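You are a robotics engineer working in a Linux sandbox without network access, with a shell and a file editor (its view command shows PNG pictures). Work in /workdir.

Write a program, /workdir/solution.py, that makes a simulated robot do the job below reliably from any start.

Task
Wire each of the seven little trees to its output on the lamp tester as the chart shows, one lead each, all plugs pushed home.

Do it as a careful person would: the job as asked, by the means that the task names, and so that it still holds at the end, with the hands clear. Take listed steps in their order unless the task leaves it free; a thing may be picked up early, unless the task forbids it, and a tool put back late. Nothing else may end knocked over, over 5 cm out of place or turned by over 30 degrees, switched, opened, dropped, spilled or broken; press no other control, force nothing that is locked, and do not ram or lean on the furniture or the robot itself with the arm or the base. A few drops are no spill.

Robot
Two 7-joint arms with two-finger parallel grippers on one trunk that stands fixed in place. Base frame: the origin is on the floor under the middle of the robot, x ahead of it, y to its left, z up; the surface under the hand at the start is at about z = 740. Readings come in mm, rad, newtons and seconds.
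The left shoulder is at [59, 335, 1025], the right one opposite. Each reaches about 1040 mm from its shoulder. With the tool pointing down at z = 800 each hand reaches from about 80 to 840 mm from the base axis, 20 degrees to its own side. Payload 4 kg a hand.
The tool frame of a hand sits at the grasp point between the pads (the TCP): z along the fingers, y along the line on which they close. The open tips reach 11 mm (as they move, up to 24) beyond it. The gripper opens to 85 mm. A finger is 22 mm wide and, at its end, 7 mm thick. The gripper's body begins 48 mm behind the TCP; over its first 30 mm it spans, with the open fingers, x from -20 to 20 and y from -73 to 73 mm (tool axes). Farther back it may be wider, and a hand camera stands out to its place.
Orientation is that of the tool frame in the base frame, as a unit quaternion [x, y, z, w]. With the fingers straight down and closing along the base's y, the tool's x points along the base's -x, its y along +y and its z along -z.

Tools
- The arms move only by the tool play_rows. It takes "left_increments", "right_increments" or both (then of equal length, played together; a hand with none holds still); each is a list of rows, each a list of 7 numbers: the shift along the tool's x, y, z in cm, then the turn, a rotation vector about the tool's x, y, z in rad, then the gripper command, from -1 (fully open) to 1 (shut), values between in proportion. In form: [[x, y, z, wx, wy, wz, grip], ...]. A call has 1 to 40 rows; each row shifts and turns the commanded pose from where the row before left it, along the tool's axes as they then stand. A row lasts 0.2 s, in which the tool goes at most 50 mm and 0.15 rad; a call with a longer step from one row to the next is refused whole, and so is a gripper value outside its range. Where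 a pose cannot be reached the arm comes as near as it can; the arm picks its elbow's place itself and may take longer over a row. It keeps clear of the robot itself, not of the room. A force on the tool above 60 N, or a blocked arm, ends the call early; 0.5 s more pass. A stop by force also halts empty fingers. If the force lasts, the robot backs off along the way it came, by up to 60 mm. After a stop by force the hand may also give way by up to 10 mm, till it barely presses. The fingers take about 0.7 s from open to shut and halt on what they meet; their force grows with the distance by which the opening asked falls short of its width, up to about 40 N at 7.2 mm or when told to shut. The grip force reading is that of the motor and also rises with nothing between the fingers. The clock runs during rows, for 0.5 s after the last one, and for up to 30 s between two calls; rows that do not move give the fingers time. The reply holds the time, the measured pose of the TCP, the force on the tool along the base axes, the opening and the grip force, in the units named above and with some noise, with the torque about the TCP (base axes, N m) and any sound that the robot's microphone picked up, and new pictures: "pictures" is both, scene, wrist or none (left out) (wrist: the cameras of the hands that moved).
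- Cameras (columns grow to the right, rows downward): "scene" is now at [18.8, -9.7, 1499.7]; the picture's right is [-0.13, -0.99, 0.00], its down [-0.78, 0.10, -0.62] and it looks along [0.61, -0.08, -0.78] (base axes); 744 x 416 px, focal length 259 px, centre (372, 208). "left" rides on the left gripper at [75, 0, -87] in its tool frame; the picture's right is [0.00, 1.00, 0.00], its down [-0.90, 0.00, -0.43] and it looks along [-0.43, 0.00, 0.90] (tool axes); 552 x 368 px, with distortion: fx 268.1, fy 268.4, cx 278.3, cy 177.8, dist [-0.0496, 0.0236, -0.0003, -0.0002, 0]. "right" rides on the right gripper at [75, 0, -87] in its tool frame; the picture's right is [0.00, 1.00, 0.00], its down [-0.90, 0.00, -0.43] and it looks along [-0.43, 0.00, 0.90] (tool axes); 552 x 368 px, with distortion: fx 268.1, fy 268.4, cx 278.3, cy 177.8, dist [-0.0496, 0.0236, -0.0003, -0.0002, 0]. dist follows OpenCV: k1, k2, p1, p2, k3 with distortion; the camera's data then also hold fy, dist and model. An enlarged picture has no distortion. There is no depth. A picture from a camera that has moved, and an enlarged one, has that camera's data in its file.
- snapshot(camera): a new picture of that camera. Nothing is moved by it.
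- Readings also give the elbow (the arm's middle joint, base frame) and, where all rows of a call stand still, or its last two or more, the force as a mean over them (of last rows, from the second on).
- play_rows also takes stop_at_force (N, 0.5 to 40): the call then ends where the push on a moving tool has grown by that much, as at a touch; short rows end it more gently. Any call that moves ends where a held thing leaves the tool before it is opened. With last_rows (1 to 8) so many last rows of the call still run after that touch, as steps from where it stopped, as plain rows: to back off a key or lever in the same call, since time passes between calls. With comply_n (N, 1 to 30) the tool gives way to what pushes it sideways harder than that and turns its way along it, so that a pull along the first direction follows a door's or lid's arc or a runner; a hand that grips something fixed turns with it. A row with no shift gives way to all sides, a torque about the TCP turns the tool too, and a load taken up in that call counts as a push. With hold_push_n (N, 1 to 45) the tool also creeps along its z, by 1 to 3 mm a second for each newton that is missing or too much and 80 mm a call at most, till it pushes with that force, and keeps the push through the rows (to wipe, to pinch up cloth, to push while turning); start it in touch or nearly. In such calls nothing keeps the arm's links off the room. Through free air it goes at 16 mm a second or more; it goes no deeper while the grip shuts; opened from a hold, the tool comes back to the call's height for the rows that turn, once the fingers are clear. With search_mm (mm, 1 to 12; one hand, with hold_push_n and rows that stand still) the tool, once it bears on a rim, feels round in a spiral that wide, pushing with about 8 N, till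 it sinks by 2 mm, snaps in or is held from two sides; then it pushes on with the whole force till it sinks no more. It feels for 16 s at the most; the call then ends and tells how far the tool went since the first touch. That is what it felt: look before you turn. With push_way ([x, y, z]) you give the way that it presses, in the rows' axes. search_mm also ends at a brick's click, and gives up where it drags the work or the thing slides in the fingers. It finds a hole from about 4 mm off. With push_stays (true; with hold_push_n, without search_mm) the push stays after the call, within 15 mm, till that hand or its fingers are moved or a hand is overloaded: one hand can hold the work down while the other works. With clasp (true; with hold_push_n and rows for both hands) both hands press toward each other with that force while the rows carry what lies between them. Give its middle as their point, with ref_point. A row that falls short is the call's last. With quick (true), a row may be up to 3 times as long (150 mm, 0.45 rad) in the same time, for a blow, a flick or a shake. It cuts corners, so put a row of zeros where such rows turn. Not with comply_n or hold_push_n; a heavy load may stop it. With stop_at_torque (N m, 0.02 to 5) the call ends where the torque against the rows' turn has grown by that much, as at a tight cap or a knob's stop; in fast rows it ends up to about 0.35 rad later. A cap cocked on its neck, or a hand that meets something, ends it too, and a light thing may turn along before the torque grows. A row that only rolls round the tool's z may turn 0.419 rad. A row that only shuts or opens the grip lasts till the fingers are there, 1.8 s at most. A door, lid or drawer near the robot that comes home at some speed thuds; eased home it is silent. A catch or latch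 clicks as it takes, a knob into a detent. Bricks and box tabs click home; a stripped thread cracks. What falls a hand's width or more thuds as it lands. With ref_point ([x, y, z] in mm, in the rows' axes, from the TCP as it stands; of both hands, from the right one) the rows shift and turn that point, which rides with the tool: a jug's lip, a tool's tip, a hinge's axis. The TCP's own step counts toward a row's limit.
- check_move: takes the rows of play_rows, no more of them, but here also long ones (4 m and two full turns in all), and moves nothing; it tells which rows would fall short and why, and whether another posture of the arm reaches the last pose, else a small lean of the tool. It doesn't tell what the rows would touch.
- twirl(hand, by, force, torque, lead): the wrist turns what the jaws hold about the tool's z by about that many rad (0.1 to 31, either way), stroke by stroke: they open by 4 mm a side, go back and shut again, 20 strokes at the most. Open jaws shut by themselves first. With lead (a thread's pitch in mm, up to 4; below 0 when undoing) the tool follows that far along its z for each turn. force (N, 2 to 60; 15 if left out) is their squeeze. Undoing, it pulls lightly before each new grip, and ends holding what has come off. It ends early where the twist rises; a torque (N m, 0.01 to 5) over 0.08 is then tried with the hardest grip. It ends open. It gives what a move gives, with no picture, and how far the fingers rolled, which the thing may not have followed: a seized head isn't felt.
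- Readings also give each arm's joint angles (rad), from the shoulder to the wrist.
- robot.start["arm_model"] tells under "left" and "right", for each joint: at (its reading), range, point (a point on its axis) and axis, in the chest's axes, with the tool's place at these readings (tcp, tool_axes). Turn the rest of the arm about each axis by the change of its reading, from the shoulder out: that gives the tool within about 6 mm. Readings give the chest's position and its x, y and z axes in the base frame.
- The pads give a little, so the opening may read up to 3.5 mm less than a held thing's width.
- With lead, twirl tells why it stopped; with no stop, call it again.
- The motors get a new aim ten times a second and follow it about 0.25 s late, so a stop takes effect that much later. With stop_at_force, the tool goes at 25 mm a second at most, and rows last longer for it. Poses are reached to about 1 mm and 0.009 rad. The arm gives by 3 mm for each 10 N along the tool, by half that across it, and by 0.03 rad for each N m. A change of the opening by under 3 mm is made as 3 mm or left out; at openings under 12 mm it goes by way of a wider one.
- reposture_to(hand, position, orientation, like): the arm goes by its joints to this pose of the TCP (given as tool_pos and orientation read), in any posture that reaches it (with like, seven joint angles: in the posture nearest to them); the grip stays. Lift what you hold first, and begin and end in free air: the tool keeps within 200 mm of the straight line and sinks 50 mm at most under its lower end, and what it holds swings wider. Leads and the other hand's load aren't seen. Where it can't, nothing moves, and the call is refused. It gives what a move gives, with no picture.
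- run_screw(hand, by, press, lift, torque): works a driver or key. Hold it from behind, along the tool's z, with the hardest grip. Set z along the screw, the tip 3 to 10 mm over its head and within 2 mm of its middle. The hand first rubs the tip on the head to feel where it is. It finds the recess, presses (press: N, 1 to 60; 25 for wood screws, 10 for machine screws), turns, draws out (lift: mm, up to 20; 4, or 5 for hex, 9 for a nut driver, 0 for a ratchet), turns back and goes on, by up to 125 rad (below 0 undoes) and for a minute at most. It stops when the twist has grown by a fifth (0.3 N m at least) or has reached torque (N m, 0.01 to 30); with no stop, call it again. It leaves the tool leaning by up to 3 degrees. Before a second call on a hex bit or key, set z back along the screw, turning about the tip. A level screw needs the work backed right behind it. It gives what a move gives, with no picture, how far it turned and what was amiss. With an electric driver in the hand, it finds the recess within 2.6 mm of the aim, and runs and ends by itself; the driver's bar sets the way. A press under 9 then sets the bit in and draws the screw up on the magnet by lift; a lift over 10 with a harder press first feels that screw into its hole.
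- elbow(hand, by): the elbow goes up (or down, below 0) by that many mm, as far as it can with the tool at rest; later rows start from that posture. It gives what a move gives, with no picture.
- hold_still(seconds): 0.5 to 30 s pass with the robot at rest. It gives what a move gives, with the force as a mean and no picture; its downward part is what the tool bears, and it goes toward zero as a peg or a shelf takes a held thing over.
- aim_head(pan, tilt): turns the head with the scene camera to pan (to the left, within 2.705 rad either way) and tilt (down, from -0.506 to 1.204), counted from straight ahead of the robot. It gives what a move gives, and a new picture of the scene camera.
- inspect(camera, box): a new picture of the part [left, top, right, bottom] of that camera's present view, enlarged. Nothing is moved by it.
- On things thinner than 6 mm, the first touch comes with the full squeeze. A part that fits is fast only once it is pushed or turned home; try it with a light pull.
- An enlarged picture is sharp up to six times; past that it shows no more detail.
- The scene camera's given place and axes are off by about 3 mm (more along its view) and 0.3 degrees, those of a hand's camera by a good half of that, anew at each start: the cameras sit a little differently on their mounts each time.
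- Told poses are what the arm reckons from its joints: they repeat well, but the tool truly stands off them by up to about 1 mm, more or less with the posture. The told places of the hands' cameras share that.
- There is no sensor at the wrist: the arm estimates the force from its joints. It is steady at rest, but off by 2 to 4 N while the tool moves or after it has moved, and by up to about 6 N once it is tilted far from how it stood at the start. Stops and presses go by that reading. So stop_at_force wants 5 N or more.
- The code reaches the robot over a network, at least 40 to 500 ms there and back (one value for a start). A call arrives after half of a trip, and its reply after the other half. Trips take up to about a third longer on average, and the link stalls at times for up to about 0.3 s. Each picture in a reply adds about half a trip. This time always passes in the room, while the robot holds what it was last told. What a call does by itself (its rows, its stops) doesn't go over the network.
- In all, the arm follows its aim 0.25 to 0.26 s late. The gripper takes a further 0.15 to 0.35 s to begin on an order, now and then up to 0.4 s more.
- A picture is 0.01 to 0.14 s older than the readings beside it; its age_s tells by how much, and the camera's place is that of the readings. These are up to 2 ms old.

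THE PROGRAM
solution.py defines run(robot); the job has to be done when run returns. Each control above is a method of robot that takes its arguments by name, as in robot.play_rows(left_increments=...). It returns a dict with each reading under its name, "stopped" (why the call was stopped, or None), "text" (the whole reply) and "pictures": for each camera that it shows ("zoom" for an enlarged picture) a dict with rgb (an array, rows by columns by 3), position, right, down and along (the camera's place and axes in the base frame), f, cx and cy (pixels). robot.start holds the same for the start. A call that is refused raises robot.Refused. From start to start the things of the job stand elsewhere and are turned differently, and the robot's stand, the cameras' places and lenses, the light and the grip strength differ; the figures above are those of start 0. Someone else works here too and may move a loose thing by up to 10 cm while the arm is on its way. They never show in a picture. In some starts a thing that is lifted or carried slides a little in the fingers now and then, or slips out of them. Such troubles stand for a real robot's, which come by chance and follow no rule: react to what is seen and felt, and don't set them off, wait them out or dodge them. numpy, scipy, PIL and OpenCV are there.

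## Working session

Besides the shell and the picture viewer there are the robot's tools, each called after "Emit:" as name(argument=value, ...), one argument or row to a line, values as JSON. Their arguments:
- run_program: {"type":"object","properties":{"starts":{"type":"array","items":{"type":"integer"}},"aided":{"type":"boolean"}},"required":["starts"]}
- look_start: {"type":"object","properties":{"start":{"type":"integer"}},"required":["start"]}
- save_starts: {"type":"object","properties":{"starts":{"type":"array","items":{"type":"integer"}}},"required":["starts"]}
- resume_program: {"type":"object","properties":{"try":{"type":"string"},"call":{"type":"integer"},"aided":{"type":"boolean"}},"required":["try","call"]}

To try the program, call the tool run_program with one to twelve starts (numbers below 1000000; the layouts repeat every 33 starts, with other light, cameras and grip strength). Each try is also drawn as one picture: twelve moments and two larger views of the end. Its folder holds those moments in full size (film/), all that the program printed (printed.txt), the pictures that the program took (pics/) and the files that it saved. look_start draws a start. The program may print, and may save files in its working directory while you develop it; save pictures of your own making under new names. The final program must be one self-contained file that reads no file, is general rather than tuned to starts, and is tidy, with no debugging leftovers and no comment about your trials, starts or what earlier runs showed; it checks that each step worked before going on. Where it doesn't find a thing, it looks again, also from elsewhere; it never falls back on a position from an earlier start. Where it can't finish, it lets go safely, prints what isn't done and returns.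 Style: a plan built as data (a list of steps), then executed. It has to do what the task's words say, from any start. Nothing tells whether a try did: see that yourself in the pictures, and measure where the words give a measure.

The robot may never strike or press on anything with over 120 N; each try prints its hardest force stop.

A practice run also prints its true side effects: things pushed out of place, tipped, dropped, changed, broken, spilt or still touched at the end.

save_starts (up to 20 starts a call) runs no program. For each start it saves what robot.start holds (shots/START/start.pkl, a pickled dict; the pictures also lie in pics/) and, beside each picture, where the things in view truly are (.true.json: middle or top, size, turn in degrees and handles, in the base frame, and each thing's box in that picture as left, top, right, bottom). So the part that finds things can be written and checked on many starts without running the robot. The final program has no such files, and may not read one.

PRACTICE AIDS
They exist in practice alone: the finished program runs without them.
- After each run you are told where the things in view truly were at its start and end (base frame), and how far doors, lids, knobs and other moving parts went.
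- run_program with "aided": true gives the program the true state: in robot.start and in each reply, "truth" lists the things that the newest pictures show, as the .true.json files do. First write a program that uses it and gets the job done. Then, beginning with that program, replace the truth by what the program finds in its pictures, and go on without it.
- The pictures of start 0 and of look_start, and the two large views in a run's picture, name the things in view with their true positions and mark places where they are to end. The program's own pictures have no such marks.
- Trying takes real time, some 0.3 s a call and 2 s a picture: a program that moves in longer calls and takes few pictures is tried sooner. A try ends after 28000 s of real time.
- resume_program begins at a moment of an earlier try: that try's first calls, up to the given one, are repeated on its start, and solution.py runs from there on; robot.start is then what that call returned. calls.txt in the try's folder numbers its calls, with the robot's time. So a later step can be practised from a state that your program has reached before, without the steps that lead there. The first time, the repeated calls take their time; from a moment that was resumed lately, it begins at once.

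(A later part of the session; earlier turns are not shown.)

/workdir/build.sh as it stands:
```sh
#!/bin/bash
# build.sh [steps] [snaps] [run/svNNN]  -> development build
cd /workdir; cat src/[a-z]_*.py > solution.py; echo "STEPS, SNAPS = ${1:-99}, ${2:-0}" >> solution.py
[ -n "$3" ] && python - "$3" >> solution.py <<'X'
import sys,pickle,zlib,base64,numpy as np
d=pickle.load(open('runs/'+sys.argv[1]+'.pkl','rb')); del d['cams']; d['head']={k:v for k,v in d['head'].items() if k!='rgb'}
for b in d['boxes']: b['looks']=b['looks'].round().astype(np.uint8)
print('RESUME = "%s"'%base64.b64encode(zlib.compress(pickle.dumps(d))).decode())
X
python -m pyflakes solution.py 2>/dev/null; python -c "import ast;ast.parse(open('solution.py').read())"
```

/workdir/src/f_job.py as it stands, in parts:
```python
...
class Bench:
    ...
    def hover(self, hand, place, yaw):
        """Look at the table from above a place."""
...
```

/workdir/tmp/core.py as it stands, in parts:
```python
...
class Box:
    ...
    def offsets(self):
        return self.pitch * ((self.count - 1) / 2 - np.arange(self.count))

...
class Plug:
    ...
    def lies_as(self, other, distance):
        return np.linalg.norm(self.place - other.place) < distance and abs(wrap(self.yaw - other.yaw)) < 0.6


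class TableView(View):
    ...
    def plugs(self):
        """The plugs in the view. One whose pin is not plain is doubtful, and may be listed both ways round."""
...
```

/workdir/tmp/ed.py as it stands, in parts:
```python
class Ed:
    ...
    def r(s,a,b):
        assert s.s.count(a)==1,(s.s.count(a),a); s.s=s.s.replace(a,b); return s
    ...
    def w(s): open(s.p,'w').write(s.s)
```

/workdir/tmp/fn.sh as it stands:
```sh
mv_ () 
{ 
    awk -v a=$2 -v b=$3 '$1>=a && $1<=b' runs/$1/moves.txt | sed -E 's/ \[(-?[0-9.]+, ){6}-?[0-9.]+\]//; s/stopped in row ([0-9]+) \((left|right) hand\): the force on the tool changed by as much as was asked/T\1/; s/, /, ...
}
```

```bash
cd /workdir/tmp; python - <<'X'
from ed import Ed
Ed('d_hands.py').r('''    def corrected(self, place):''','''    @property
    def doubt(self):
        """How far off a corrected place may still be."""
        return 14.0 if self.offsets.any() else 22.0

    def corrected(self, place):''').w()
Ed('f_job.py').r('''        near = [plug for plug in self.hover(hand, expected.place, seen.yaw).plugs() if plug.lies_as(expected, 14)]
''','''        view = self.hover(hand, expected.place, seen.yaw)
        near = [plug for plug in view.plugs() if plug.lies_as(expected, self.head_error.doubt)]
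''').w()
X
cd /workdir; ./build.sh; cd tmp; timeout 500 python mock.py 0 2>&1 | tail -15; cp -r ../src ../tmp/src_v5
```

```text
Not done: push a plug home into socket 6 of the tester
Not done: push a plug home into socket 4 of the long trough
Not done: push a plug home into socket 4 of the tester
Not done: push a plug home into socket 2 of the long trough
Not done: push a plug home into socket 2 of the tester
Not done: push a plug home into socket 1 of the long trough
Not done: push a plug home into socket 1 of the tester
Not done: push a plug home into socket 3 of the long trough
Not done: push a plug home into socket 3 of the tester
Not done: push a plug home into socket 1 of the short trough
Not done: push a plug home into socket 5 of the tester
Not done: push a plug home into socket 3 of the short trough
Not done: push a plug home into socket 7 of the tester
Not done: push a plug home into socket 2 of the short trough
sim s 3592.0
```

Emit:
run_program(
  starts=[70,78,69,85,80,74,79,81,82,83,68,72],
)

```text
start 70: the program ran to its end; ended at 1064 s after 361 calls; force stops 0; side effects: none; picture: runs/033_start70/film.png
truly, at the start (base frame, mm): test lead middle [323.0, -1.0, 743.0]; lead plug middle [324.0, 242.0, 747.0], turned -180.0 degrees; lead plug middle [300.0, -242.0, 747.0], turned -15.0 degrees; test lead middle [342.0, -148.0, 742.0]; lead plug middle [355.0, 95.0, 747.0], turned 176.0 degrees; lead plug middle [330.0, -392.0, 747.0], turned -2.0 degrees; test lead middle [381.0, 78.0, 743.0]; lead plug middle [373.0, 322.0, 747.0], turned 2.0 degrees; lead plug middle [386.0, -166.0, 747.0], turned -179.0 degrees; test lead middle [415.0, -145.0, 743.0]; lead plug middle [422.0, 99.0, 747.0], turned -1.0 degrees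; lead plug middle [406.0, -388.0, 747.0], turned 178.0 degrees; test lead middle [440.0, 98.0, 742.0]; lead plug middle [439.0, 342.0, 747.0], turned -180.0 degrees; lead plug middle [444.0, -146.0, 747.0], turned 1.0 degrees; test lead middle [460.0, -66.0, 743.0]
truly, at the end (base frame, mm): test lead middle [412.0, -221.0, 751.0]; lead plug middle [537.0, -301.0, 770.0], turned 88.0 degrees; lead plug middle [537.0, -142.0, 770.0], turned 92.0 degrees; test lead middle [413.0, 177.0, 752.0]; lead plug middle [537.0, 86.0, 770.0], turned 90.0 degrees; lead plug middle [537.0, 249.0, 770.0], turned 91.0 degrees; test lead middle [432.0, 34.0, 749.0]; lead plug middle [537.0, -104.0, 770.0], turned -88.0 degrees; lead plug middle [537.0, 187.0, 770.0], turned -95.0 degrees; test lead middle [423.0, -112.0, 750.0]; lead plug middle [537.0, -239.0, 770.0], turned 87.0 degrees; lead plug middle [537.0, 10.0, 770.0], turned 91.0 degrees; test lead middle [447.0, 133.0, 752.0]; lead plug middle [537.0, -28.0, 770.0], turned 89.0 degrees; lead plug middle [537.0, 311.0, 770.0], turned 91.0 degrees; test lead middle [432.0, -214.0, 751.0]
#361 All seven trees are wired.

start 78: the program ran to its end; ended at 1024 s after 398 calls; force stops 0; side effects: none; picture: runs/033_start78/film.png
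truly, at the start (base frame, mm): test lead middle [307.0, 73.0, 743.0]; lead plug middle [307.0, 317.0, 747.0], turned 180.0 degrees; lead plug middle [309.0, -171.0, 747.0], turned 1.0 degrees; test lead middle [386.0, -165.0, 743.0]; lead plug middle [353.0, 76.0, 747.0], turned -180.0 degrees; lead plug middle [418.0, -406.0, 747.0], turned 7.0 degrees; test lead middle [393.0, 22.0, 743.0]; lead plug middle [395.0, 266.0, 747.0], turned 0.0 degrees; lead plug middle [388.0, -222.0, 747.0], turned -174.0 degrees; test lead middle [370.0, -56.0, 743.0]; lead plug middle [364.0, 186.0, 747.0], turned 8.0 degrees; lead plug middle [381.0, -298.0, 747.0], turned -179.0 degrees; test lead middle [434.0, 128.0, 742.0]; lead plug middle [436.0, 372.0, 747.0], turned 179.0 degrees; lead plug middle [431.0, -116.0, 747.0], turned -1.0 degrees; test lead middle [423.0, -73.0, 743.0]
truly, at the end (base frame, mm): test lead middle [412.0, -223.0, 752.0]; lead plug middle [537.0, -293.0, 770.0], turned 87.0 degrees; lead plug middle [537.0, -142.0, 770.0], turned 92.0 degrees; test lead middle [429.0, -208.0, 751.0]; lead plug middle [537.0, -354.0, 770.0], turned 88.0 degrees; lead plug middle [537.0, -66.0, 770.0], turned 91.0 degrees; test lead middle [449.0, 120.0, 752.0]; lead plug middle [537.0, -28.0, 770.0], turned -88.0 degrees; lead plug middle [537.0, 289.0, 770.0], turned 91.0 degrees; test lead middle [412.0, 163.0, 752.0]; lead plug middle [537.0, 86.0, 770.0], turned 89.0 degrees; lead plug middle [537.0, 227.0, 770.0], turned 94.0 degrees; test lead middle [434.0, 193.0, 751.0]; lead plug middle [537.0, 48.0, 770.0], turned 89.0 degrees; lead plug middle [537.0, 351.0, 770.0], turned 92.0 degrees; test lead middle [423.0, -103.0, 750.0]
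#135  2 long trough: the cord is caught or has slipped
#398 All seven trees are wired.

start 69: the program ran to its end; ended at 930 s after 358 calls; force stops 0; side effects: none; picture: runs/033_start69/film.png
truly, at the start (base frame, mm): test lead middle [423.0, 131.0, 743.0]; lead plug middle [415.0, 375.0, 747.0], turned -178.0 degrees; lead plug middle [434.0, -113.0, 747.0], turned 3.0 degrees; test lead middle [468.0, -165.0, 743.0]; lead plug middle [465.0, 77.0, 747.0], turned 176.0 degrees; lead plug middle [487.0, -408.0, 747.0], turned 2.0 degrees; test lead middle [440.0, 57.0, 743.0]; lead plug middle [458.0, 300.0, 747.0], turned -4.0 degrees; lead plug middle [418.0, -186.0, 747.0], turned 175.0 degrees; test lead middle [483.0, -84.0, 744.0]; lead plug middle [546.0, 152.0, 747.0], turned 166.0 degrees; lead plug middle [438.0, -322.0, 747.0], turned -1.0 degrees; test lead middle [510.0, 40.0, 742.0]; lead plug middle [531.0, 283.0, 747.0], turned 174.0 degrees; lead plug middle [488.0, -203.0, 747.0], turned -5.0 degrees; test lead middle [569.0, -60.0, 743.0]
truly, at the end (base frame, mm): test lead middle [512.0, 161.0, 752.0]; lead plug middle [637.0, 86.0, 770.0], turned 89.0 degrees; lead plug middle [637.0, 231.0, 770.0], turned 92.0 degrees; test lead middle [528.0, -211.0, 751.0]; lead plug middle [637.0, -354.0, 770.0], turned 89.0 degrees; lead plug middle [637.0, -66.0, 770.0], turned 91.0 degrees; test lead middle [521.0, -109.0, 751.0]; lead plug middle [637.0, -230.0, 770.0], turned 88.0 degrees; lead plug middle [637.0, 10.0, 770.0], turned 92.0 degrees; test lead middle [512.0, -213.0, 751.0]; lead plug middle [637.0, -291.0, 770.0], turned 85.0 degrees; lead plug middle [637.0, -142.0, 770.0], turned 126.0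 degrees; test lead middle [534.0, 44.0, 750.0]; lead plug middle [637.0, -104.0, 770.0], turned -88.0 degrees; lead plug middle [637.0, 169.0, 770.0], turned -94.0 degrees; test lead middle [533.0, 198.0, 753.0]
#358 All seven trees are wired.

start 85: the program ran to its end; ended at 929 s after 367 calls; force stops 0; side effects: none; picture: runs/033_start85/film.png
truly, at the start (base frame, mm): test lead middle [523.0, -99.0, 743.0]; lead plug middle [503.0, 144.0, 747.0], turned -176.0 degrees; lead plug middle [544.0, -342.0, 747.0], turned 5.0 degrees; test lead middle [509.0, -240.0, 742.0]; lead plug middle [502.0, 4.0, 747.0], turned -179.0 degrees; lead plug middle [519.0, -483.0, 747.0], turned 3.0 degrees; test lead middle [579.0, -107.0, 743.0]; lead plug middle [563.0, 136.0, 747.0], turned 4.0 degrees; lead plug middle [592.0, -351.0, 747.0], turned -177.0 degrees; test lead middle [557.0, -207.0, 743.0]; lead plug middle [551.0, 37.0, 747.0], turned 2.0 degrees; lead plug middle [561.0, -451.0, 747.0], turned -179.0 degrees; test lead middle [590.0, 42.0, 742.0]; lead plug middle [585.0, 286.0, 747.0], turned -179.0 degrees; lead plug middle [597.0, -202.0, 747.0], turned 2.0 degrees; test lead middle [640.0, -189.0, 743.0]
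truly, at the end (base frame, mm): test lead middle [562.0, 72.0, 752.0]; lead plug middle [687.0, -14.0, 770.0], turned -89.0 degrees; lead plug middle [687.0, 143.0, 770.0], turned 94.0 degrees; test lead middle [561.0, -310.0, 752.0]; lead plug middle [687.0, -391.0, 770.0], turned 88.0 degrees; lead plug middle [687.0, -242.0, 770.0], turned 98.0 degrees; test lead middle [582.0, -65.0, 750.0]; lead plug middle [687.0, -204.0, 770.0], turned -90.0 degrees; lead plug middle [687.0, 81.0, 770.0], turned -91.0 degrees; test lead middle [571.0, -203.0, 751.0]; lead plug middle [687.0, -329.0, 770.0], turned 87.0 degrees; lead plug middle [687.0, -90.0, 770.0], turned -92.0 degrees; test lead middle [595.0, 31.0, 752.0]; lead plug middle [687.0, -128.0, 770.0], turned -89.0 degrees; lead plug middle [687.0, 205.0, 770.0], turned -91.0 degrees; test lead middle [579.0, -309.0, 752.0]
#367 All seven trees are wired.

start 80: the program ran to its end; ended at 966 s after 356 calls; force stops 0; side effects: none; picture: runs/033_start80/film.png
truly, at the start (base frame, mm): test lead middle [409.0, 20.0, 743.0]; lead plug middle [405.0, 264.0, 747.0], turned -179.0 degrees; lead plug middle [415.0, -224.0, 747.0], turned 2.0 degrees; test lead middle [456.0, -143.0, 742.0]; lead plug middle [462.0, 101.0, 747.0], turned 178.0 degrees; lead plug middle [453.0, -387.0, 747.0], turned 0.0 degrees; test lead middle [484.0, 54.0, 743.0]; lead plug middle [473.0, 298.0, 747.0], turned 3.0 degrees; lead plug middle [494.0, -190.0, 747.0], turned -178.0 degrees; test lead middle [544.0, -42.0, 743.0]; lead plug middle [572.0, 200.0, 747.0], turned -5.0 degrees; lead plug middle [514.0, -284.0, 747.0], turned 172.0 degrees; test lead middle [542.0, 155.0, 743.0];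 lead plug middle [526.0, 399.0, 747.0], turned -177.0 degrees; lead plug middle [560.0, -88.0, 747.0], turned -3.0 degrees; test lead middle [584.0, -157.0, 743.0]
truly, at the end (base frame, mm): test lead middle [512.0, -218.0, 752.0]; lead plug middle [637.0, -295.0, 770.0], turned 89.0 degrees; lead plug middle [637.0, -139.0, 770.0], turned 91.0 degrees; test lead middle [530.0, -209.0, 751.0]; lead plug middle [637.0, -357.0, 770.0], turned 87.0 degrees; lead plug middle [637.0, -63.0, 770.0], turned 93.0 degrees; test lead middle [530.0, 32.0, 749.0]; lead plug middle [637.0, -101.0, 770.0], turned -89.0 degrees; lead plug middle [637.0, 179.0, 770.0], turned -92.0 degrees; test lead middle [522.0, -104.0, 751.0]; lead plug middle [637.0, -234.0, 770.0], turned 86.0 degrees; lead plug middle [637.0, 13.0, 770.0], turned -99.0 degrees; test lead middle [540.0, 197.0, 756.0]; lead plug middle [637.0, 51.0, 770.0], turned 89.0 degrees; lead plug middle [637.0, 365.0, 770.0], turned 91.0 degrees; test lead middle [512.0, 173.0, 753.0]
#356 All seven trees are wired.

start 74: the program ran to its end; ended at 1009 s after 373 calls; force stops 0; side effects: none; picture: runs/033_start74/film.png
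truly, at the start (base frame, mm): test lead middle [475.0, 119.0, 743.0]; lead plug middle [490.0, 363.0, 747.0], turned 176.0 degrees; lead plug middle [461.0, -124.0, 747.0], turned -3.0 degrees; test lead middle [488.0, -86.0, 742.0]; lead plug middle [502.0, 158.0, 747.0], turned 176.0 degrees; lead plug middle [475.0, -330.0, 747.0], turned -3.0 degrees; test lead middle [532.0, 106.0, 743.0]; lead plug middle [531.0, 350.0, 747.0], turned 0.0 degrees; lead plug middle [530.0, -138.0, 747.0], turned 179.0 degrees; test lead middle [567.0, -100.0, 743.0]; lead plug middle [565.0, 144.0, 747.0], turned 1.0 degrees; lead plug middle [566.0, -344.0, 747.0], turned 180.0 degrees; test lead middle [610.0, 118.0, 742.0]; lead plug middle [620.0, 362.0, 747.0], turned 177.0 degrees; lead plug middle [601.0, -126.0, 747.0], turned -2.0 degrees; test lead middle [675.0, -216.0, 742.0]
truly, at the end (base frame, mm): test lead middle [569.0, -106.0, 751.0]; lead plug middle [687.0, -220.0, 770.0], turned 88.0 degrees; lead plug middle [687.0, 10.0, 770.0], turned -92.0 degrees; test lead middle [562.0, 152.0, 751.0]; lead plug middle [687.0, 86.0, 770.0], turned -89.0 degrees; lead plug middle [687.0, 231.0, 770.0], turned 93.0 degrees; test lead middle [589.0, 128.0, 751.0]; lead plug middle [687.0, -28.0, 770.0], turned -89.0 degrees; lead plug middle [687.0, 293.0, 770.0], turned 97.0 degrees; test lead middle [579.0, 25.0, 750.0]; lead plug middle [687.0, -104.0, 770.0], turned -89.0 degrees; lead plug middle [687.0, 169.0, 770.0], turned -92.0 degrees; test lead middle [577.0, -204.0, 752.0]; lead plug middle [687.0, -344.0, 770.0], turned -88.0 degrees; lead plug middle [687.0, -66.0, 770.0], turned -91.0 degrees; test lead middle [565.0, -208.0, 752.0]
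#373 All seven trees are wired.

start 79: the program ran to its end; ended at 885 s after 363 calls; force stops 0; side effects: none; picture: runs/033_start79/film.png
truly, at the start (base frame, mm): test lead middle [444.0, 17.0, 743.0]; lead plug middle [468.0, 260.0, 747.0], turned 175.0 degrees; lead plug middle [422.0, -226.0, 747.0], turned -5.0 degrees; test lead middle [410.0, -158.0, 742.0]; lead plug middle [407.0, 86.0, 747.0], turned -180.0 degrees; lead plug middle [414.0, -402.0, 747.0], turned 1.0 degrees; test lead middle [386.0, 54.0, 743.0]; lead plug middle [409.0, 297.0, 747.0], turned -5.0 degrees; lead plug middle [362.0, -189.0, 747.0], turned 174.0 degrees; test lead middle [452.0, -96.0, 743.0]; lead plug middle [416.0, 143.0, 747.0], turned -156.0 degrees; lead plug middle [457.0, -340.0, 747.0], turned 0.0 degrees; test lead middle [480.0, 152.0, 743.0]; lead plug middle [478.0, 394.0, 747.0], turned 3.0 degrees; lead plug middle [413.0, -73.0, 750.0], turned 142.0 degrees; test lead middle [508.0, -53.0, 743.0]
truly, at the end (base frame, mm): test lead middle [478.0, 34.0, 749.0]; lead plug middle [587.0, -104.0, 770.0], turned 87.0 degrees; lead plug middle [587.0, 174.0, 770.0], turned 95.0 degrees; test lead middle [461.0, -217.0, 751.0]; lead plug middle [587.0, -292.0, 770.0], turned 83.0 degrees; lead plug middle [587.0, -142.0, 770.0], turned -91.0 degrees; test lead middle [463.0, 159.0, 751.0]; lead plug middle [587.0, 86.0, 770.0], turned -89.0 degrees; lead plug middle [587.0, 237.0, 770.0], turned -92.0 degrees; test lead middle [480.0, -205.0, 752.0]; lead plug middle [587.0, -354.0, 770.0], turned 88.0 degrees; lead plug middle [587.0, -66.0, 770.0], turned 91.0 degrees; test lead middle [486.0, 197.0, 753.0]; lead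 plug middle [587.0, 48.0, 770.0], turned 90.0 degrees; lead plug middle [587.0, 360.0, 770.0], turned 90.0 degrees; test lead middle [472.0, -114.0, 750.0]
#363 All seven trees are wired.

start 81: the program ran to its end; ended at 985 s after 395 calls; force stops 0; side effects: none; picture: runs/033_start81/film.png
truly, at the start (base frame, mm): test lead middle [424.0, 148.0, 743.0]; lead plug middle [436.0, 392.0, 747.0], turned 177.0 degrees; lead plug middle [414.0, -96.0, 747.0], turned -2.0 degrees; test lead middle [433.0, -100.0, 742.0]; lead plug middle [443.0, 144.0, 747.0], turned 177.0 degrees; lead plug middle [425.0, -344.0, 747.0], turned -1.0 degrees; test lead middle [477.0, -11.0, 743.0]; lead plug middle [474.0, 233.0, 747.0], turned 1.0 degrees; lead plug middle [480.0, -255.0, 747.0], turned -179.0 degrees; test lead middle [551.0, 19.0, 743.0]; lead plug middle [561.0, 262.0, 747.0], turned -2.0 degrees; lead plug middle [539.0, -225.0, 747.0], turned 177.0 degrees; test lead middle [498.0, 58.0, 743.0]; lead plug middle [526.0, 300.0, 747.0], turned 174.0 degrees; lead plug middle [440.0, -177.0, 747.0], turned -25.0 degrees; test lead middle [578.0, -70.0, 743.0]
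truly, at the end (base frame, mm): test lead middle [512.0, 162.0, 751.0]; lead plug middle [637.0, 77.0, 770.0], turned -82.0 degrees; lead plug middle [637.0, 237.0, 770.0], turned 94.0 degrees; test lead middle [538.0, 198.0, 752.0]; lead plug middle [637.0, 39.0, 770.0], turned 89.0 degrees; lead plug middle [637.0, 361.0, 770.0], turned 92.0 degrees; test lead middle [544.0, 127.0, 752.0]; lead plug middle [637.0, -37.0, 770.0], turned -83.0 degrees; lead plug middle [637.0, 299.0, 770.0], turned 94.0 degrees; test lead middle [522.0, -125.0, 751.0]; lead plug middle [637.0, -247.0, 770.0], turned 88.0 degrees; lead plug middle [637.0, 1.0, 770.0], turned 91.0 degrees; test lead middle [529.0, 32.0, 749.0]; lead plug middle [637.0, -113.0, 770.0], turned 89.0 degrees; lead plug middle [637.0, 175.0, 770.0], turned 91.0 degrees; test lead middle [530.0, -225.0, 752.0]
#395 All seven trees are wired.

start 82: the program ran to its end; ended at 906 s after 362 calls; force stops 0; side effects: none; picture: runs/033_start82/film.png
truly, at the start (base frame, mm): test lead middle [405.0, 18.0, 743.0]; lead plug middle [400.0, 262.0, 747.0], turned -179.0 degrees; lead plug middle [412.0, -226.0, 747.0], turned 2.0 degrees; test lead middle [450.0, -174.0, 742.0]; lead plug middle [450.0, 70.0, 747.0], turned 180.0 degrees; lead plug middle [452.0, -418.0, 747.0], turned 1.0 degrees; test lead middle [475.0, 92.0, 743.0]; lead plug middle [465.0, 336.0, 747.0], turned 3.0 degrees; lead plug middle [484.0, -152.0, 747.0], turned -178.0 degrees; test lead middle [524.0, -99.0, 743.0]; lead plug middle [527.0, 145.0, 747.0], turned 0.0 degrees; lead plug middle [519.0, -343.0, 747.0], turned 178.0 degrees; test lead middle [542.0, 45.0, 742.0]; lead plug middle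 [551.0, 288.0, 747.0], turned 177.0 degrees; lead plug middle [534.0, -199.0, 747.0], turned -1.0 degrees; test lead middle [564.0, -183.0, 743.0]
truly, at the end (base frame, mm): test lead middle [511.0, -272.0, 751.0]; lead plug middle [637.0, -347.0, 770.0], turned 87.0 degrees; lead plug middle [637.0, -192.0, 770.0], turned 91.0 degrees; test lead middle [530.0, -264.0, 751.0]; lead plug middle [637.0, -409.0, 770.0], turned -89.0 degrees; lead plug middle [637.0, -116.0, 770.0], turned -90.0 degrees; test lead middle [512.0, 113.0, 752.0]; lead plug middle [637.0, 36.0, 770.0], turned 89.0 degrees; lead plug middle [637.0, 178.0, 770.0], turned 91.0 degrees; test lead middle [528.0, -21.0, 749.0]; lead plug middle [637.0, -154.0, 770.0], turned -89.0 degrees; lead plug middle [637.0, 116.0, 770.0], turned -92.0 degrees; test lead middle [538.0, 78.0, 751.0]; lead plug middle [637.0, -78.0, 770.0], turned -85.0 degrees; lead plug middle [637.0, 240.0, 770.0], turned -93.0 degrees; test lead middle [522.0, -165.0, 751.0]
#362 All seven trees are wired.

start 83: the program ran to its end; ended at 921 s after 346 calls; force stops 0; side effects: none; picture: runs/033_start83/film.png
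truly, at the start (base frame, mm): test lead middle [476.0, 165.0, 743.0]; lead plug middle [500.0, 408.0, 747.0], turned 174.0 degrees; lead plug middle [454.0, -78.0, 747.0], turned -5.0 degrees; test lead middle [491.0, -20.0, 742.0]; lead plug middle [508.0, 223.0, 747.0], turned 176.0 degrees; lead plug middle [478.0, -261.0, 747.0], turned 7.0 degrees; test lead middle [498.0, 56.0, 744.0]; lead plug middle [502.0, 299.0, 747.0], turned 178.0 degrees; lead plug middle [548.0, -177.0, 747.0], turned 26.0 degrees; test lead middle [577.0, -146.0, 743.0]; lead plug middle [577.0, 98.0, 747.0], turned 0.0 degrees; lead plug middle [575.0, -389.0, 747.0], turned 179.0 degrees; test lead middle [606.0, 136.0, 742.0]; lead plug middle [616.0, 380.0, 747.0], turned 177.0 degrees; lead plug middle [598.0, -107.0, 747.0], turned -1.0 degrees; test lead middle [627.0, -45.0, 743.0]
truly, at the end (base frame, mm): test lead middle [563.0, 153.0, 752.0]; lead plug middle [687.0, 86.0, 770.0], turned 89.0 degrees; lead plug middle [687.0, 236.0, 770.0], turned 91.0 degrees; test lead middle [560.0, -214.0, 752.0]; lead plug middle [687.0, -283.0, 770.0], turned 87.0 degrees; lead plug middle [687.0, -142.0, 770.0], turned 91.0 degrees; test lead middle [570.0, -107.0, 751.0]; lead plug middle [687.0, -221.0, 770.0], turned -85.0 degrees; lead plug middle [687.0, 10.0, 770.0], turned -91.0 degrees; test lead middle [579.0, 37.0, 749.0]; lead plug middle [687.0, -104.0, 770.0], turned -89.0 degrees; lead plug middle [687.0, 174.0, 770.0], turned -92.0 degrees; test lead middle [585.0, 203.0, 752.0]; lead plug middle [687.0, 48.0, 770.0], turned 88.0 degrees; lead plug middle [687.0, 360.0, 770.0], turned 91.0 degrees; test lead middle [577.0, -208.0, 752.0]
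#346 All seven trees are wired.

start 68: the program ran to its end; ended at 1120 s after 387 calls; force stops 0; side effects: none; picture: runs/033_start68/film.png
truly, at the start (base frame, mm): test lead middle [434.0, 160.0, 743.0]; lead plug middle [472.0, 400.0, 747.0], turned 168.0 degrees; lead plug middle [381.0, -77.0, 747.0], turned -10.0 degrees; test lead middle [406.0, -155.0, 743.0]; lead plug middle [402.0, 89.0, 747.0], turned -171.0 degrees; lead plug middle [410.0, -399.0, 747.0], turned 1.0 degrees; test lead middle [471.0, -66.0, 744.0]; lead plug middle [538.0, 166.0, 747.0], turned -9.0 degrees; lead plug middle [429.0, -302.0, 747.0], turned -178.0 degrees; test lead middle [467.0, -149.0, 744.0]; lead plug middle [461.0, 94.0, 747.0], turned -1.0 degrees; lead plug middle [487.0, -392.0, 747.0], turned -175.0 degrees; test lead middle [516.0, 93.0, 744.0]; lead plug middle [515.0, 337.0, 747.0], turned 178.0 degrees; lead plug middle [509.0, -151.0, 747.0], turned -4.0 degrees; test lead middle [463.0, -41.0, 743.0]
truly, at the end (base frame, mm): test lead middle [462.0, -265.0, 752.0]; lead plug middle [587.0, -347.0, 770.0], turned 85.0 degrees; lead plug middle [587.0, -186.0, 770.0], turned 92.0 degrees; test lead middle [481.0, -259.0, 752.0]; lead plug middle [587.0, -409.0, 770.0], turned 89.0 degrees; lead plug middle [587.0, -110.0, 770.0], turned 91.0 degrees; test lead middle [460.0, 110.0, 755.0]; lead plug middle [587.0, 42.0, 770.0], turned 91.0 degrees; lead plug middle [587.0, 182.0, 770.0], turned -81.0 degrees; test lead middle [478.0, -18.0, 749.0]; lead plug middle [587.0, -148.0, 770.0], turned -89.0 degrees; lead plug middle [587.0, 120.0, 770.0], turned -91.0 degrees; test lead middle [484.0, 147.0, 752.0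]; lead plug middle [587.0, 4.0, 770.0], turned 89.0 degrees; lead plug middle [587.0, 306.0, 770.0], turned 92.0 degrees; test lead middle [473.0, -157.0, 751.0]
#47  6 tester: the left hand was stopped: stopped in row 3 (left hand): the held thing left the tool; the commande
#387 All seven trees are wired.

start 72: the program ran to its end; ended at 935 s after 379 calls; force stops 0; side effects: none; picture: runs/033_start72/film.png
truly, at the start (base frame, mm): test lead middle [367.0, 56.0, 743.0]; lead plug middle [355.0, 300.0, 747.0], turned -178.0 degrees; lead plug middle [380.0, -187.0, 747.0], turned 3.0 degrees; test lead middle [404.0, -32.0, 742.0]; lead plug middle [391.0, 212.0, 747.0], turned -177.0 degrees; lead plug middle [418.0, -276.0, 747.0], turned 4.0 degrees; test lead middle [427.0, 112.0, 743.0]; lead plug middle [413.0, 355.0, 747.0], turned 4.0 degrees; lead plug middle [438.0, -132.0, 747.0], turned -178.0 degrees; test lead middle [478.0, -44.0, 743.0]; lead plug middle [473.0, 199.0, 747.0], turned -1.0 degrees; lead plug middle [484.0, -286.0, 747.0], turned -174.0 degrees; test lead middle [488.0, 61.0, 743.0]; lead plug middle [483.0, 305.0, 747.0], turned 1.0 degrees; lead plug middle [490.0, -183.0, 747.0], turned -176.0 degrees; test lead middle [502.0, -110.0, 743.0]
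truly, at the end (base frame, mm): test lead middle [462.0, -224.0, 752.0]; lead plug middle [587.0, -294.0, 770.0], turned 84.0 degrees; lead plug middle [587.0, -144.0, 770.0], turned -140.0 degrees; test lead middle [479.0, -210.0, 751.0]; lead plug middle [587.0, -356.0, 770.0], turned 86.0 degrees; lead plug middle [587.0, -68.0, 770.0], turned 119.0 degrees; test lead middle [465.0, 172.0, 751.0]; lead plug middle [586.0, 84.0, 770.0], turned 90.0 degrees; lead plug middle [587.0, 254.0, 770.0], turned 92.0 degrees; test lead middle [482.0, 34.0, 748.0]; lead plug middle [587.0, -106.0, 770.0], turned -87.0 degrees; lead plug middle [587.0, 192.0, 770.0], turned -102.0 degrees; test lead middle [498.0, 139.0, 751.0]; lead plug middle [587.0, -30.0, 770.0], turned 87.0 degrees; lead plug middle [587.0, 316.0, 770.0], turned 93.0 degrees; test lead middle [472.0, -106.0, 751.0]
#379 All seven trees are wired.
```

```bash
cd /workdir/tmp; python sum.py 033; python land.py 033
```

```text
033_start68 1119s St-10 Sl-3 Sl-11 Ss1 Ss-9 | #43 o6(c30) touch-1 !!#47 the held thing left the tool; the commanded pose is now the  | #51 o6(c30) P(12,1) L(2,-28,-0.4) sure20 NOGRASP shift#77 c25 | #116 o4(c40) touch3 P(13,4) L(-4,-43,-0.4) sure17 c140 | #161 o2 P(12,-0) L(-3,-33,-0.3) P(9,1) | #206 o1 P(12,-1) L(-1,-10,-0.7) P(11,-0) | #251 o3 hov(5,-4) L(-6,8,0.3) sure20 hov(4,-2) | #296 o5 L(0,5,0.5) | #341 o7 L(-10,15,0.5) !!#387 All seven trees are wired. 

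033_start69 930s St-14 Sl-0 Sl-13 Ss13 Ss-16 | #43 o6 hov(-6,2) P(4,-2) L(-10,-25,-0.3) | #88 o4 L(5,15,-0.3) | #133 o2 L(-16,-27,-0.5) | #178 o1 L(-13,-31,-0.4) P(2,3) | #223 o3 L(0,-10,0.3) sure18 | #268 o5 L(8,-26,0.4) | #313 o7 L(0,22,0.5) !!#358 All seven trees are wired. 

033_start70 1062s St-6 Sl0 Sl-9 Ss20 Ss-5 | #44 o6 L(8,2,-0.4) | #89 o4 L(23,60,-0.4) | #134 o2 L(4,-32,-0.5) | #179 o1 L(19,77,-0.3) P(4,3) | #225 o3 hov(1,6) P(10,0) L(-5,-4,0.3) | #270 o5 P(11,0) L(-10,6,0.3) | #315 o7 P(11,0) L(-8,-1,0.4) !!#361 All seven trees are wired. 

033_start72 935s St7 St-11 Sl1 Sl-11 Ss1 Ss-11 | #52 o6(c40) touch4 L(7,-55,-0.2) sure22 c25 PF(1,10) prF#94 press2#95 Sl-10 | #108 o4 L(2,-12,-0.4) | #153 o2 L(-10,-26,-0.4) sure19 | #198 o1 L(0,-3,-0.3) PF(2,0) | #243 o3 L(1,42,0.5) | #288 o5 L(0,16,0.4) P(-3,-0) | #333 o7 L(-7,11,0.4) PF(-2,0) !!#379 All seven trees are wired. 

033_start74 1008s St-11 Sl-3 Sl-11 Ss-11 shift#37 | #53 o6 L(-10,61,-0.2) | #98 o4 L(8,61,-0.2) | #143 o2(c10) L(-5,-23,-0.4) | #188 o1 L(-4,72,-0.2) | #234 o3 L(-3,3,0.4) | #279 o5 L(6,20,0.6) | #326 o7 L(10,6,0.5) PF(-3,-1) !!#373 All seven trees are wired. 

033_start78 1023s St-11 Sl1 Sl-11 Ss-4 Ss-13 | #43 o6 L(26,71,-0.2) c10 | #88 o4 PF(-1,-0) prF#106 press2#107 St8 St-11 pull#129 pinch#134 !!#135 the cord is caught or has slipped St-5 L(61,25,-0.4) c30 | #171 o2 L(6,-25,-0.3) | #216 o1 P(3,3) L(11,2,-0.5) | #262 o3 L(7,-15,0.3) | #307 o5 L(12,-6,0.5) hov(-1,7) P(-2,0) | #352 o7 L(22,11,0.5) !!#398 All seven trees are wired. 

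033_start79 885s St-3 St-11 Sl-11 Ss7 Ss-9 | #45 o6(c25) hov(-1,-8) L(16,6,-0.3) | #92 o4 L(-4,-48,-0.3) sure16 | #137 o2 L(-3,-10,-0.1) | #182 o1 L(3,-7,-0.5) | #227 o3 L(6,9,0.3) sure17 | #273 o5 L(-14,50,0.4) | #318 o7 L(1,26,0.5) !!#363 All seven trees are wired. 

033_start80 966s St-12 Sl-13 Ss2 Ss-12 | #37 o6 P(5,2) L(13,-47,-0.4) | #82 o4(c20) PF(1,-1) L(40,66,-0.5) sure15 c140 touch4 | #129 o2 L(13,9,-0.5) | #174 o1 L(7,-11,-0.4) P(4,5) | #220 o3 L(-7,39,0.5) | #265 o5 L(2,14,0.5) | #310 o7 L(-43,-59,0.1) !!#356 All seven trees are wired. 

033_start81 985s St-8 Sl-9 Ss17 Ss-10 | #37 o6 hov(3,4) L(40,76,-0.4) c30 PF(2,-0) | #84 o4 L(5,18,-0.4) | #130 o2(c30) L(-1,8,-0.4) | #179 o1 L(-4,-24,-0.5) | #224 o3 L(2,12,0.5) shift#269 | #286 o5 L(42,-72,0.4) shift#331 touch2 | #348 o7 L(1,19,0.6) !!#395 All seven trees are wired. 

033_start82 906s St-11 Sl-0 Sl-12 Ss17 Ss-13 | #44 o6(c30) L(-1,-55,-0.4) | #91 o4 P(9,-0) L(-7,-35,-0.3) | #136 o2(c10) L(-21,-27,-0.3) sure14 | #181 o1 L(-5,2,-0.3) | #226 o3 hov(3,3) L(-4,-21,0.3) | #271 o5 L(67,-69,0.4) | #316 o7 L(77,-101,0.5) !!#362 All seven trees are wired. 

033_start83 920s St-7 Sl-8 Ss-6 | #30 o6 hov(2,6) L(36,66,-0.3) sure19 c40 hov(-2,-4) touch3 | #75 o4 L(3,-9,-0.4) sure22 | #120 o2 L(47,62,-0.4) | #165 o1 L(-8,-48,-0.3) | #210 o3 L(-20,23,0.3) | #255 o5 L(11,-72,0.3) | #301 o7 L(0,30,0.6) !!#346 All seven trees are wired. 

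033_start85 928s St-10 Sl-2 Sl-10 Ss-8 Ss-13 | #44 o6 L(-1,62,-0.2) | #89 o4 L(-9,-24,-0.3) | #135 o2 L(14,-13,-0.4) | #180 o1 L(50,58,-0.4) | #225 o3 L(4,43,0.6) P(1,-7) Ss-11 | #277 o5 L(-10,25,0.4) sure17 hov(-1,5) | #322 o7 L(-9,13,0.9) !!#367 All seven trees are wired. 

start o side face | from depth,y | plan depth,y | hand depth | got depth,y,yaw | abs y
     80 7 -1 650 |  232   81 |  149  340 |  140 |  192  399 1.66 | 480
     82 2  1 649 |   43  323 |  120  347 |   98 |  141  320 1.42 | 345
     83 3 -1 695 |  154  187 |  150  337 |  134 |  170  314 1.50 | 330
     69 2  1 652 |   55  167 |  140  342 |  123 |  156  315 1.28 | 390
     79 5 -1 598 |  148  263 |  119  346 |   97 |  134  296 1.29 | 405
     69 1  1 652 |  235  288 |  120  349 |  104 |  133  318 1.33 | 435
     70 5 -1 544 |   99  229 |  120  350 |   91 |  131  344 1.36 | 420
     85 4  1 698 |  113  415 |  139  338 |  126 |  149  314 1.44 | 210
     72 7 -1 598 |  220   42 |  150  335 |  136 |  157  324 1.36 | 480
     79 4  1 598 |   54  375 |  119  335 |   92 |  124  287 1.38 | 315
     74 3 -1 699 |  237  132 |  150  339 |  136 |  153  336 1.38 | 330
     83 7 -1 695 |  220  131 |  150  335 |  142 |  150  304 1.18 | 480
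     72 3 -1 598 |  111  359 |  120  337 |   93 |  118  294 1.18 | 330
     79 1  1 598 |  188  213 |  149  341 |  131 |  146  333 1.33 | 435
     74 5 -1 699 |   97   57 |  150  338 |  138 |  144  318 1.22 | 405
     72 6  1 598 |  122  303 |  149  331 |  127 |  142  275 1.57 | 225
     70 6  1 544 |  173  425 |  150  332 |  120 |  142  334 1.38 | 225
     74 4  1 699 |  167  376 |  140  343 |  127 |  132  404 1.54 | 315
     69 5 -1 652 |  162  343 |  150  338 |  133 |  141  364 1.42 | 405
     74 7 -1 699 |   62  289 |  150  337 |  147 |  140  331 1.33 | 480
     83 5 -1 695 |   66  220 |  150  336 |  139 |  139  409 1.50 | 405
     78 1  1 549 |  182  100 |  149  332 |  122 |  137  335 1.33 | 420
     78 5 -1 550 |  130  339 |  150  340 |  124 |  137  346 1.33 | 405
     80 6  1 650 |  173  399 |  149  342 |  128 |  136  295 1.42 | 240
     80 2  1 650 |  101  357 |  149  339 |  132 |  135  349 1.33 | 390
     85 2  1 698 |   75  337 |  149  337 |  135 |  135  324 1.35 | 285
     79 6  1 598 |  129  365 |  129  336 |  101 |  113  342 1.42 | 240
     70 1  1 544 |  193   10 |  150  337 |  126 |  131  415 1.50 | 420
     78 7 -1 550 |  239   29 |  150  339 |  133 |  127  328 1.26 | 480
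     70 4  1 544 |  107  370 |  140  346 |  109 |  116  407 1.40 | 315
     78 6  1 549 |   68  486 |   70  343 |   32 |   43  414 1.33 | 240
     83 6  1 695 |  119  201 |  130  346 |  114 |   93  412 1.40 | 240
     81 6  1 648 |  122  413 |  130  340 |  108 |   89  417 1.34 | 225
     80 4  1 650 |   35  323 |  149  325 |  130 |  108  392 1.29 | 300
     81 5 -1 648 |   70  239 |  150  341 |  133 |  108  413 1.42 | 420
     83 2  1 695 |   77  336 |  130  344 |  117 |   82  407 1.31 | 390
     85 1  1 698 |  196  155 |  149  344 |  136 |   99  402 1.40 | 330
     82 5 -1 649 |  202  305 |  140  348 |  127 |   72  417 1.38 | 465
     82 7 -1 649 |  238   35 |  150  317 |  141 |   72  418 1.29 | 510
83
o 0.09; side 0.06; face 0.01; fd -0.02; fy 0.03; pd 0.03; py -0.03; hd 0.02; gd -0.73; gy 0.56; yaw -0.13; ay -0.05; travel y -0.03 travel x 0.03
```

View /workdir/runs/033_start72/film.png

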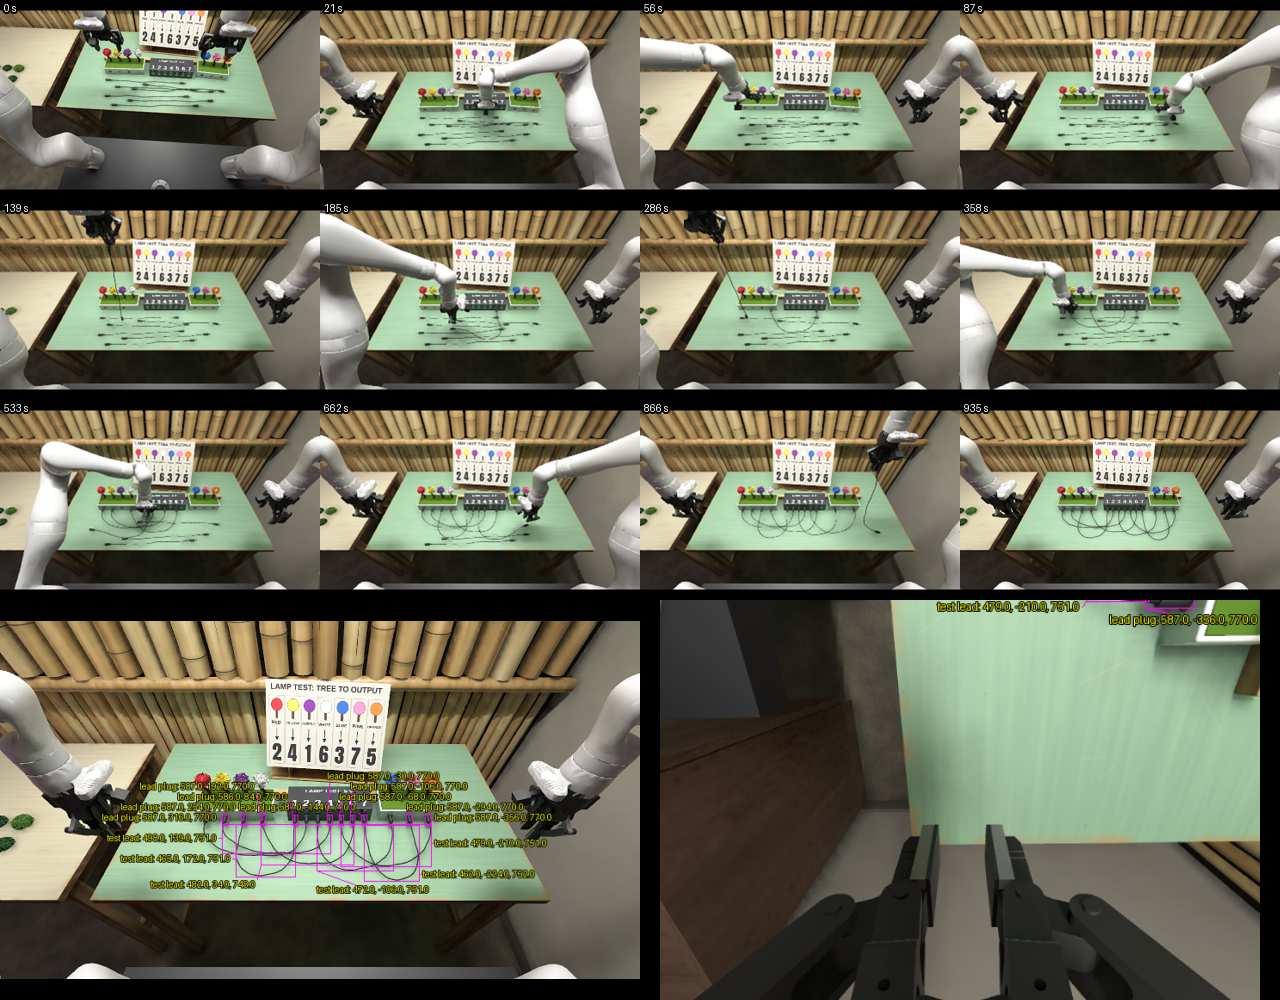

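```bash
cd /workdir; . tmp/fn.sh; ls runs/033_start72 runs/033_start72/film | grep -v '^sv' | head -40; echo; mv_ 033_start68 43 52; echo; mv_ 033_start72 86 100; echo; mv_ 033_start78 100 136; grep -E '^#(8[89]|9[0-9]|1[0-4][0-9]) ' runs/033_start78/log.txt | cut -c1-220
```

```text
runs/033_start72:
calls.txt
film
film.png
log.txt
moves.txt
pics
printed.txt
solution.py

runs/033_start72/film:
00_0s.png
01_21s.png
02_56s.png
03_87s.png
04_139s.png
05_185s.png
06_286s.png
07_358s.png
08_533s.png
09_662s.png
10_866s.png
11_935s.png

44 109.7 l 14 [533.2,136.0,850.1] [0.4,0.6,1.7] 1.9 
45 112.0 l 6 [543.1,200.4,781.2] [1.1,0.3,0.8] 1.9 
46 114.2 l 6 [543.9,200.2,762.9] [0.4,0.2,1.0] 0.0 T6
47 115.7 l 3 [543.7,200.3,764.3] [-0.5,1.2,0.0] 1.9 stopped in row 3 (left hand): the held thing left the tool
48 118.0 l 7 [503.1,200.4,950.2] [0.4,0.1,1.3] 1.9 
49 120.7 l 9 [394.6,480.2,989.1] [-0.1,-1.5,1.2] 1.9 
52 127.0 l 15 [459.6,63.0,849.1] [-0.9,-0.3,1.7] 1.9 

86 200.9 l 5 [532.9,180.1,788.1] [-0.7,0.3,-2.0] 13.7 
87 202.8 l 6 [556.6,180.7,788.5] [-0.4,1.0,-2.0] 13.7 
88 220.7 l 10 [575.3,190.6,788.6] [-4.9,-5.2,-10.0] 13.7  the left tool went since the first touch: [4.2,10.3,0.4]
89 222.9 l 2 [575.4,190.6,788.8] [-0.6,-0.3,-1.0] 21.1 
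90 224.7 l 6 [546.2,183.4,792.7] [0.3,-0.2,-2.0] 21.1 
91 225.8 l 3 [542.1,180.5,787.8] [0.0,0.0,-1.4] 21.1 
92 227.2 l 2 [542.5,183.1,787.9] [1.0,4.8,-0.8] 9.6 
93 228.6 l 15 [543.5,183.0,787.2] [-1.4,1.6,0.0] 9.1 T4
94 231.1 l 10 [550.1,181.6,786.3] [-42.1,1.3,10.7] 9.1 
95 232.1 l 7 [549.9,183.3,786.1] [-5.4,1.8,1.2] 9.1 T2 heard: snap
96 233.2 l 3 [540.5,183.0,785.7] [0.4,-1.3,-2.0] 8.9 
97 234.8 l 2 [540.6,183.0,785.8] [0.2,-1.4,-2.1] 20.9 
98 236.8 l 7 [505.1,180.8,949.9] [0.0,-0.8,-0.5] 20.9 
99 240.1 l 14 [395.4,480.5,990.0] [0.5,-0.8,-1.1] 20.9 

100 260.9 l 6 [508.0,-27.8,787.9] [0.3,0.0,0.5] 13.7 
101 267.1 l 10 [524.1,-28.9,789.5] [-1.2,0.4,-0.4] 13.7 stopped in row 10 (left hand): it sank and bears again,or is held from two sides the left tool went since the first touch: [8.0,-0.5,1.2]
102 268.5 l 2 [524.1,-28.9,789.5] [-1.1,0.6,0.0] 21.1 
103 270.4 l 6 [493.5,-28.0,787.8] [0.6,-0.8,1.7] 21.1 
104 271.9 l 2 [493.5,-28.0,787.7] [0.5,-0.6,1.7] 8.9 
105 274.3 l 15 [506.9,-29.1,787.1] [-1.2,-0.1,0.1] 8.9 T8
106 277.0 l 10 [508.6,-30.4,786.6] [-40.3,9.6,12.0] 9.6 
107 279.1 l 7 [509.0,-30.5,786.8] [-40.6,9.1,9.4] 9.6 
108 281.2 l 3 [508.2,-29.2,786.4] [-40.1,11.7,11.1] 7.7 
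109 282.3 l 2 [512.0,-34.7,787.0] [-35.3,0.8,9.2] 21.6  heard: snap
110 284.4 l 7 [491.7,-28.0,948.4] [-0.3,-0.1,1.0] 21.6 
111 285.7 l 3 [475.2,-35.3,950.2] [-0.2,0.2,0.3] 21.6 
112 289.2 l 14 [396.9,480.3,989.8] [0.1,-0.6,1.9] 21.6 
115 297.2 r 18 [498.3,-28.0,797.2] [0.0,-0.5,1.1] 85.2 
116 298.5 r 3 [494.7,-25.8,799.3] [0.0,0.4,0.1] 85.2 
117 302.7 r 23 [534.7,-25.6,798.3] [-2.1,0.8,1.5] 85.2 T18
118 304.0 r 3 [510.2,-26.8,799.7] [0.5,0.3,2.2] 85.2 
119 306.1 r 7 [457.0,-26.4,949.4] [-0.3,0.7,-0.3] 85.2 
120 309.6 r 14 [395.3,-480.5,989.7] [0.5,1.0,1.1] 85.2 
123 316.8 r 18 [513.6,-24.7,799.3] [0.2,-0.2,1.2] 85.2 
124 319.8 r 23 [534.8,-24.7,799.7] [-1.3,0.1,1.5] 85.2 T12
125 321.1 r 3 [510.3,-24.7,800.3] [-0.6,1.2,1.5] 85.2 
126 323.2 r 7 [457.2,-25.2,949.5] [-2.0,0.3,-0.2] 85.2 
127 326.7 r 14 [394.3,-479.9,987.7] [-0.3,-0.8,0.0] 85.2 
130 332.4 r 16 [448.4,-0.6,849.3] [1.6,0.3,4.0] 12.5 
131 334.3 r 5 [468.7,-15.2,785.1] [-0.5,0.4,2.4] 12.5 
132 336.3 r 5 [468.1,-15.3,764.2] [-0.8,0.4,2.5] 12.5 T5
133 337.6 r 3 [468.3,-15.0,765.4] [0.2,1.0,0.7] 12.5 
134 339.2 r 2 [468.3,-15.0,765.4] [0.6,0.5,0.4] 1.7 
135 342.2 r 21 [474.5,-53.1,771.1] [1.7,1.4,2.8] 1.7 T8
136 343.7 r 2 [474.1,-53.3,771.0] [-0.6,-1.2,2.0] 20.4 
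#88 209s survey 14 ([549.7, -27.7], 0.2) ([548.7, 259.3], 0.0) ([550.5, -292.6], 0.3) rings 0.2
#88 209s first socket 4 of the tester left [396.   265.75 747.  ] 1.57 -10.0 0 0.0 to [389.64 315.   765.  ] 1.81
#89 215s hover [ 0.5  -0.25] 0.0 False
#91 219s touch 0.1 False
#99 259s rings [0.   0.1  0.68 0.07] [0. 0. 0.]
#101 267s push False [-1.36 -0.42] 1.5 lean -0.0 cam -0.5
#106 277s press False [15.09 -2.49] [-40.3, 9.6, 12.0]
#107 279s press2 False [15.48 -2.59] [-40.6, 9.1, 9.4]
#114 289s survey 14 ([530.7, -25.7], 0.5) ([548.7, 259.3], 0.0) ([550.5, -292.6], 0.3) rings 0.21
#117 303s steady tester True [ 7.96  0.84 -0.36] [-2.1, 0.8, 1.5]
#122 310s survey 13 ([549.7, -24.6], 0.2) ([548.7, 259.3], 0.0) ([550.5, -292.6], 0.3) rings 0.22
#124 320s steady tester True [-10.92   0.61   1.04] [-1.3, 0.1, 1.5]
#129 327s survey 13 ([549.7, -24.6], 0.2) ([548.7, 259.3], 0.0) ([550.5, -292.6], 0.3) rings 0.21
#129 327s pull right ([471.0, -11.0, 765.0], np.float64(-0.5)) ([485.0, -171.0, 773.0], np.float64(-1.5))
#134 339s pinch 1.7 [468.3 -15.  765.4] 0.61
#135 342s !! push a plug home into socket 2 of the long trough: the cord is caught or has slipped
#140 349s survey 14 ([544.0, -32.8], 2.5) ([548.7, 259.3], 0.0) ([550.5, -292.6], 0.3) rings 0.21
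#143 361s steady tester True [-5.17  1.15 -1.16] [-1.3, 0.0, 1.5]
#148 368s survey 14 ([550.0, -30.8], 0.2) ([548.7, 259.3], 0.0) ([550.5, -292.6], 0.3) rings 0.2
#148 368s second socket 2 of the long trough [451.3 340.3 747. ] 1.4 34.69 ('left', 41, 0, 30)
#149 373s hover [ 1.01 -0.07] 0.0 False
```

```bash
cd /workdir/tmp; cat sv.py; python sv.py 2 0.62 033_start78/sv114 033_start78/sv122 033_start78/sv129 033_start78/sv148
```

```text
import sys,cv2,numpy as np
# sv.py cols scale files : survey overlays, cropped
cols=int(sys.argv[1]); k=float(sys.argv[2]); ims=[]
for f in sys.argv[3:]:
    i=cv2.imread('/workdir/runs/'+f+('' if '.' in f else '.jpg'))[20:,70:-70].copy(); cv2.putText(i,f,(3,i.shape[0]-6),0,.55,(0,255,255),1); ims.append(cv2.resize(i,None,fx=k,fy=k,interpolation=cv2.INTER_AREA))
while len(ims)%cols: ims.append(ims[0]*0)
cv2.imwrite('/workdir/tmp/m.png',np.vstack([np.hstack(ims[r:r+cols]) for r in range(0,len(ims),cols)]))
```

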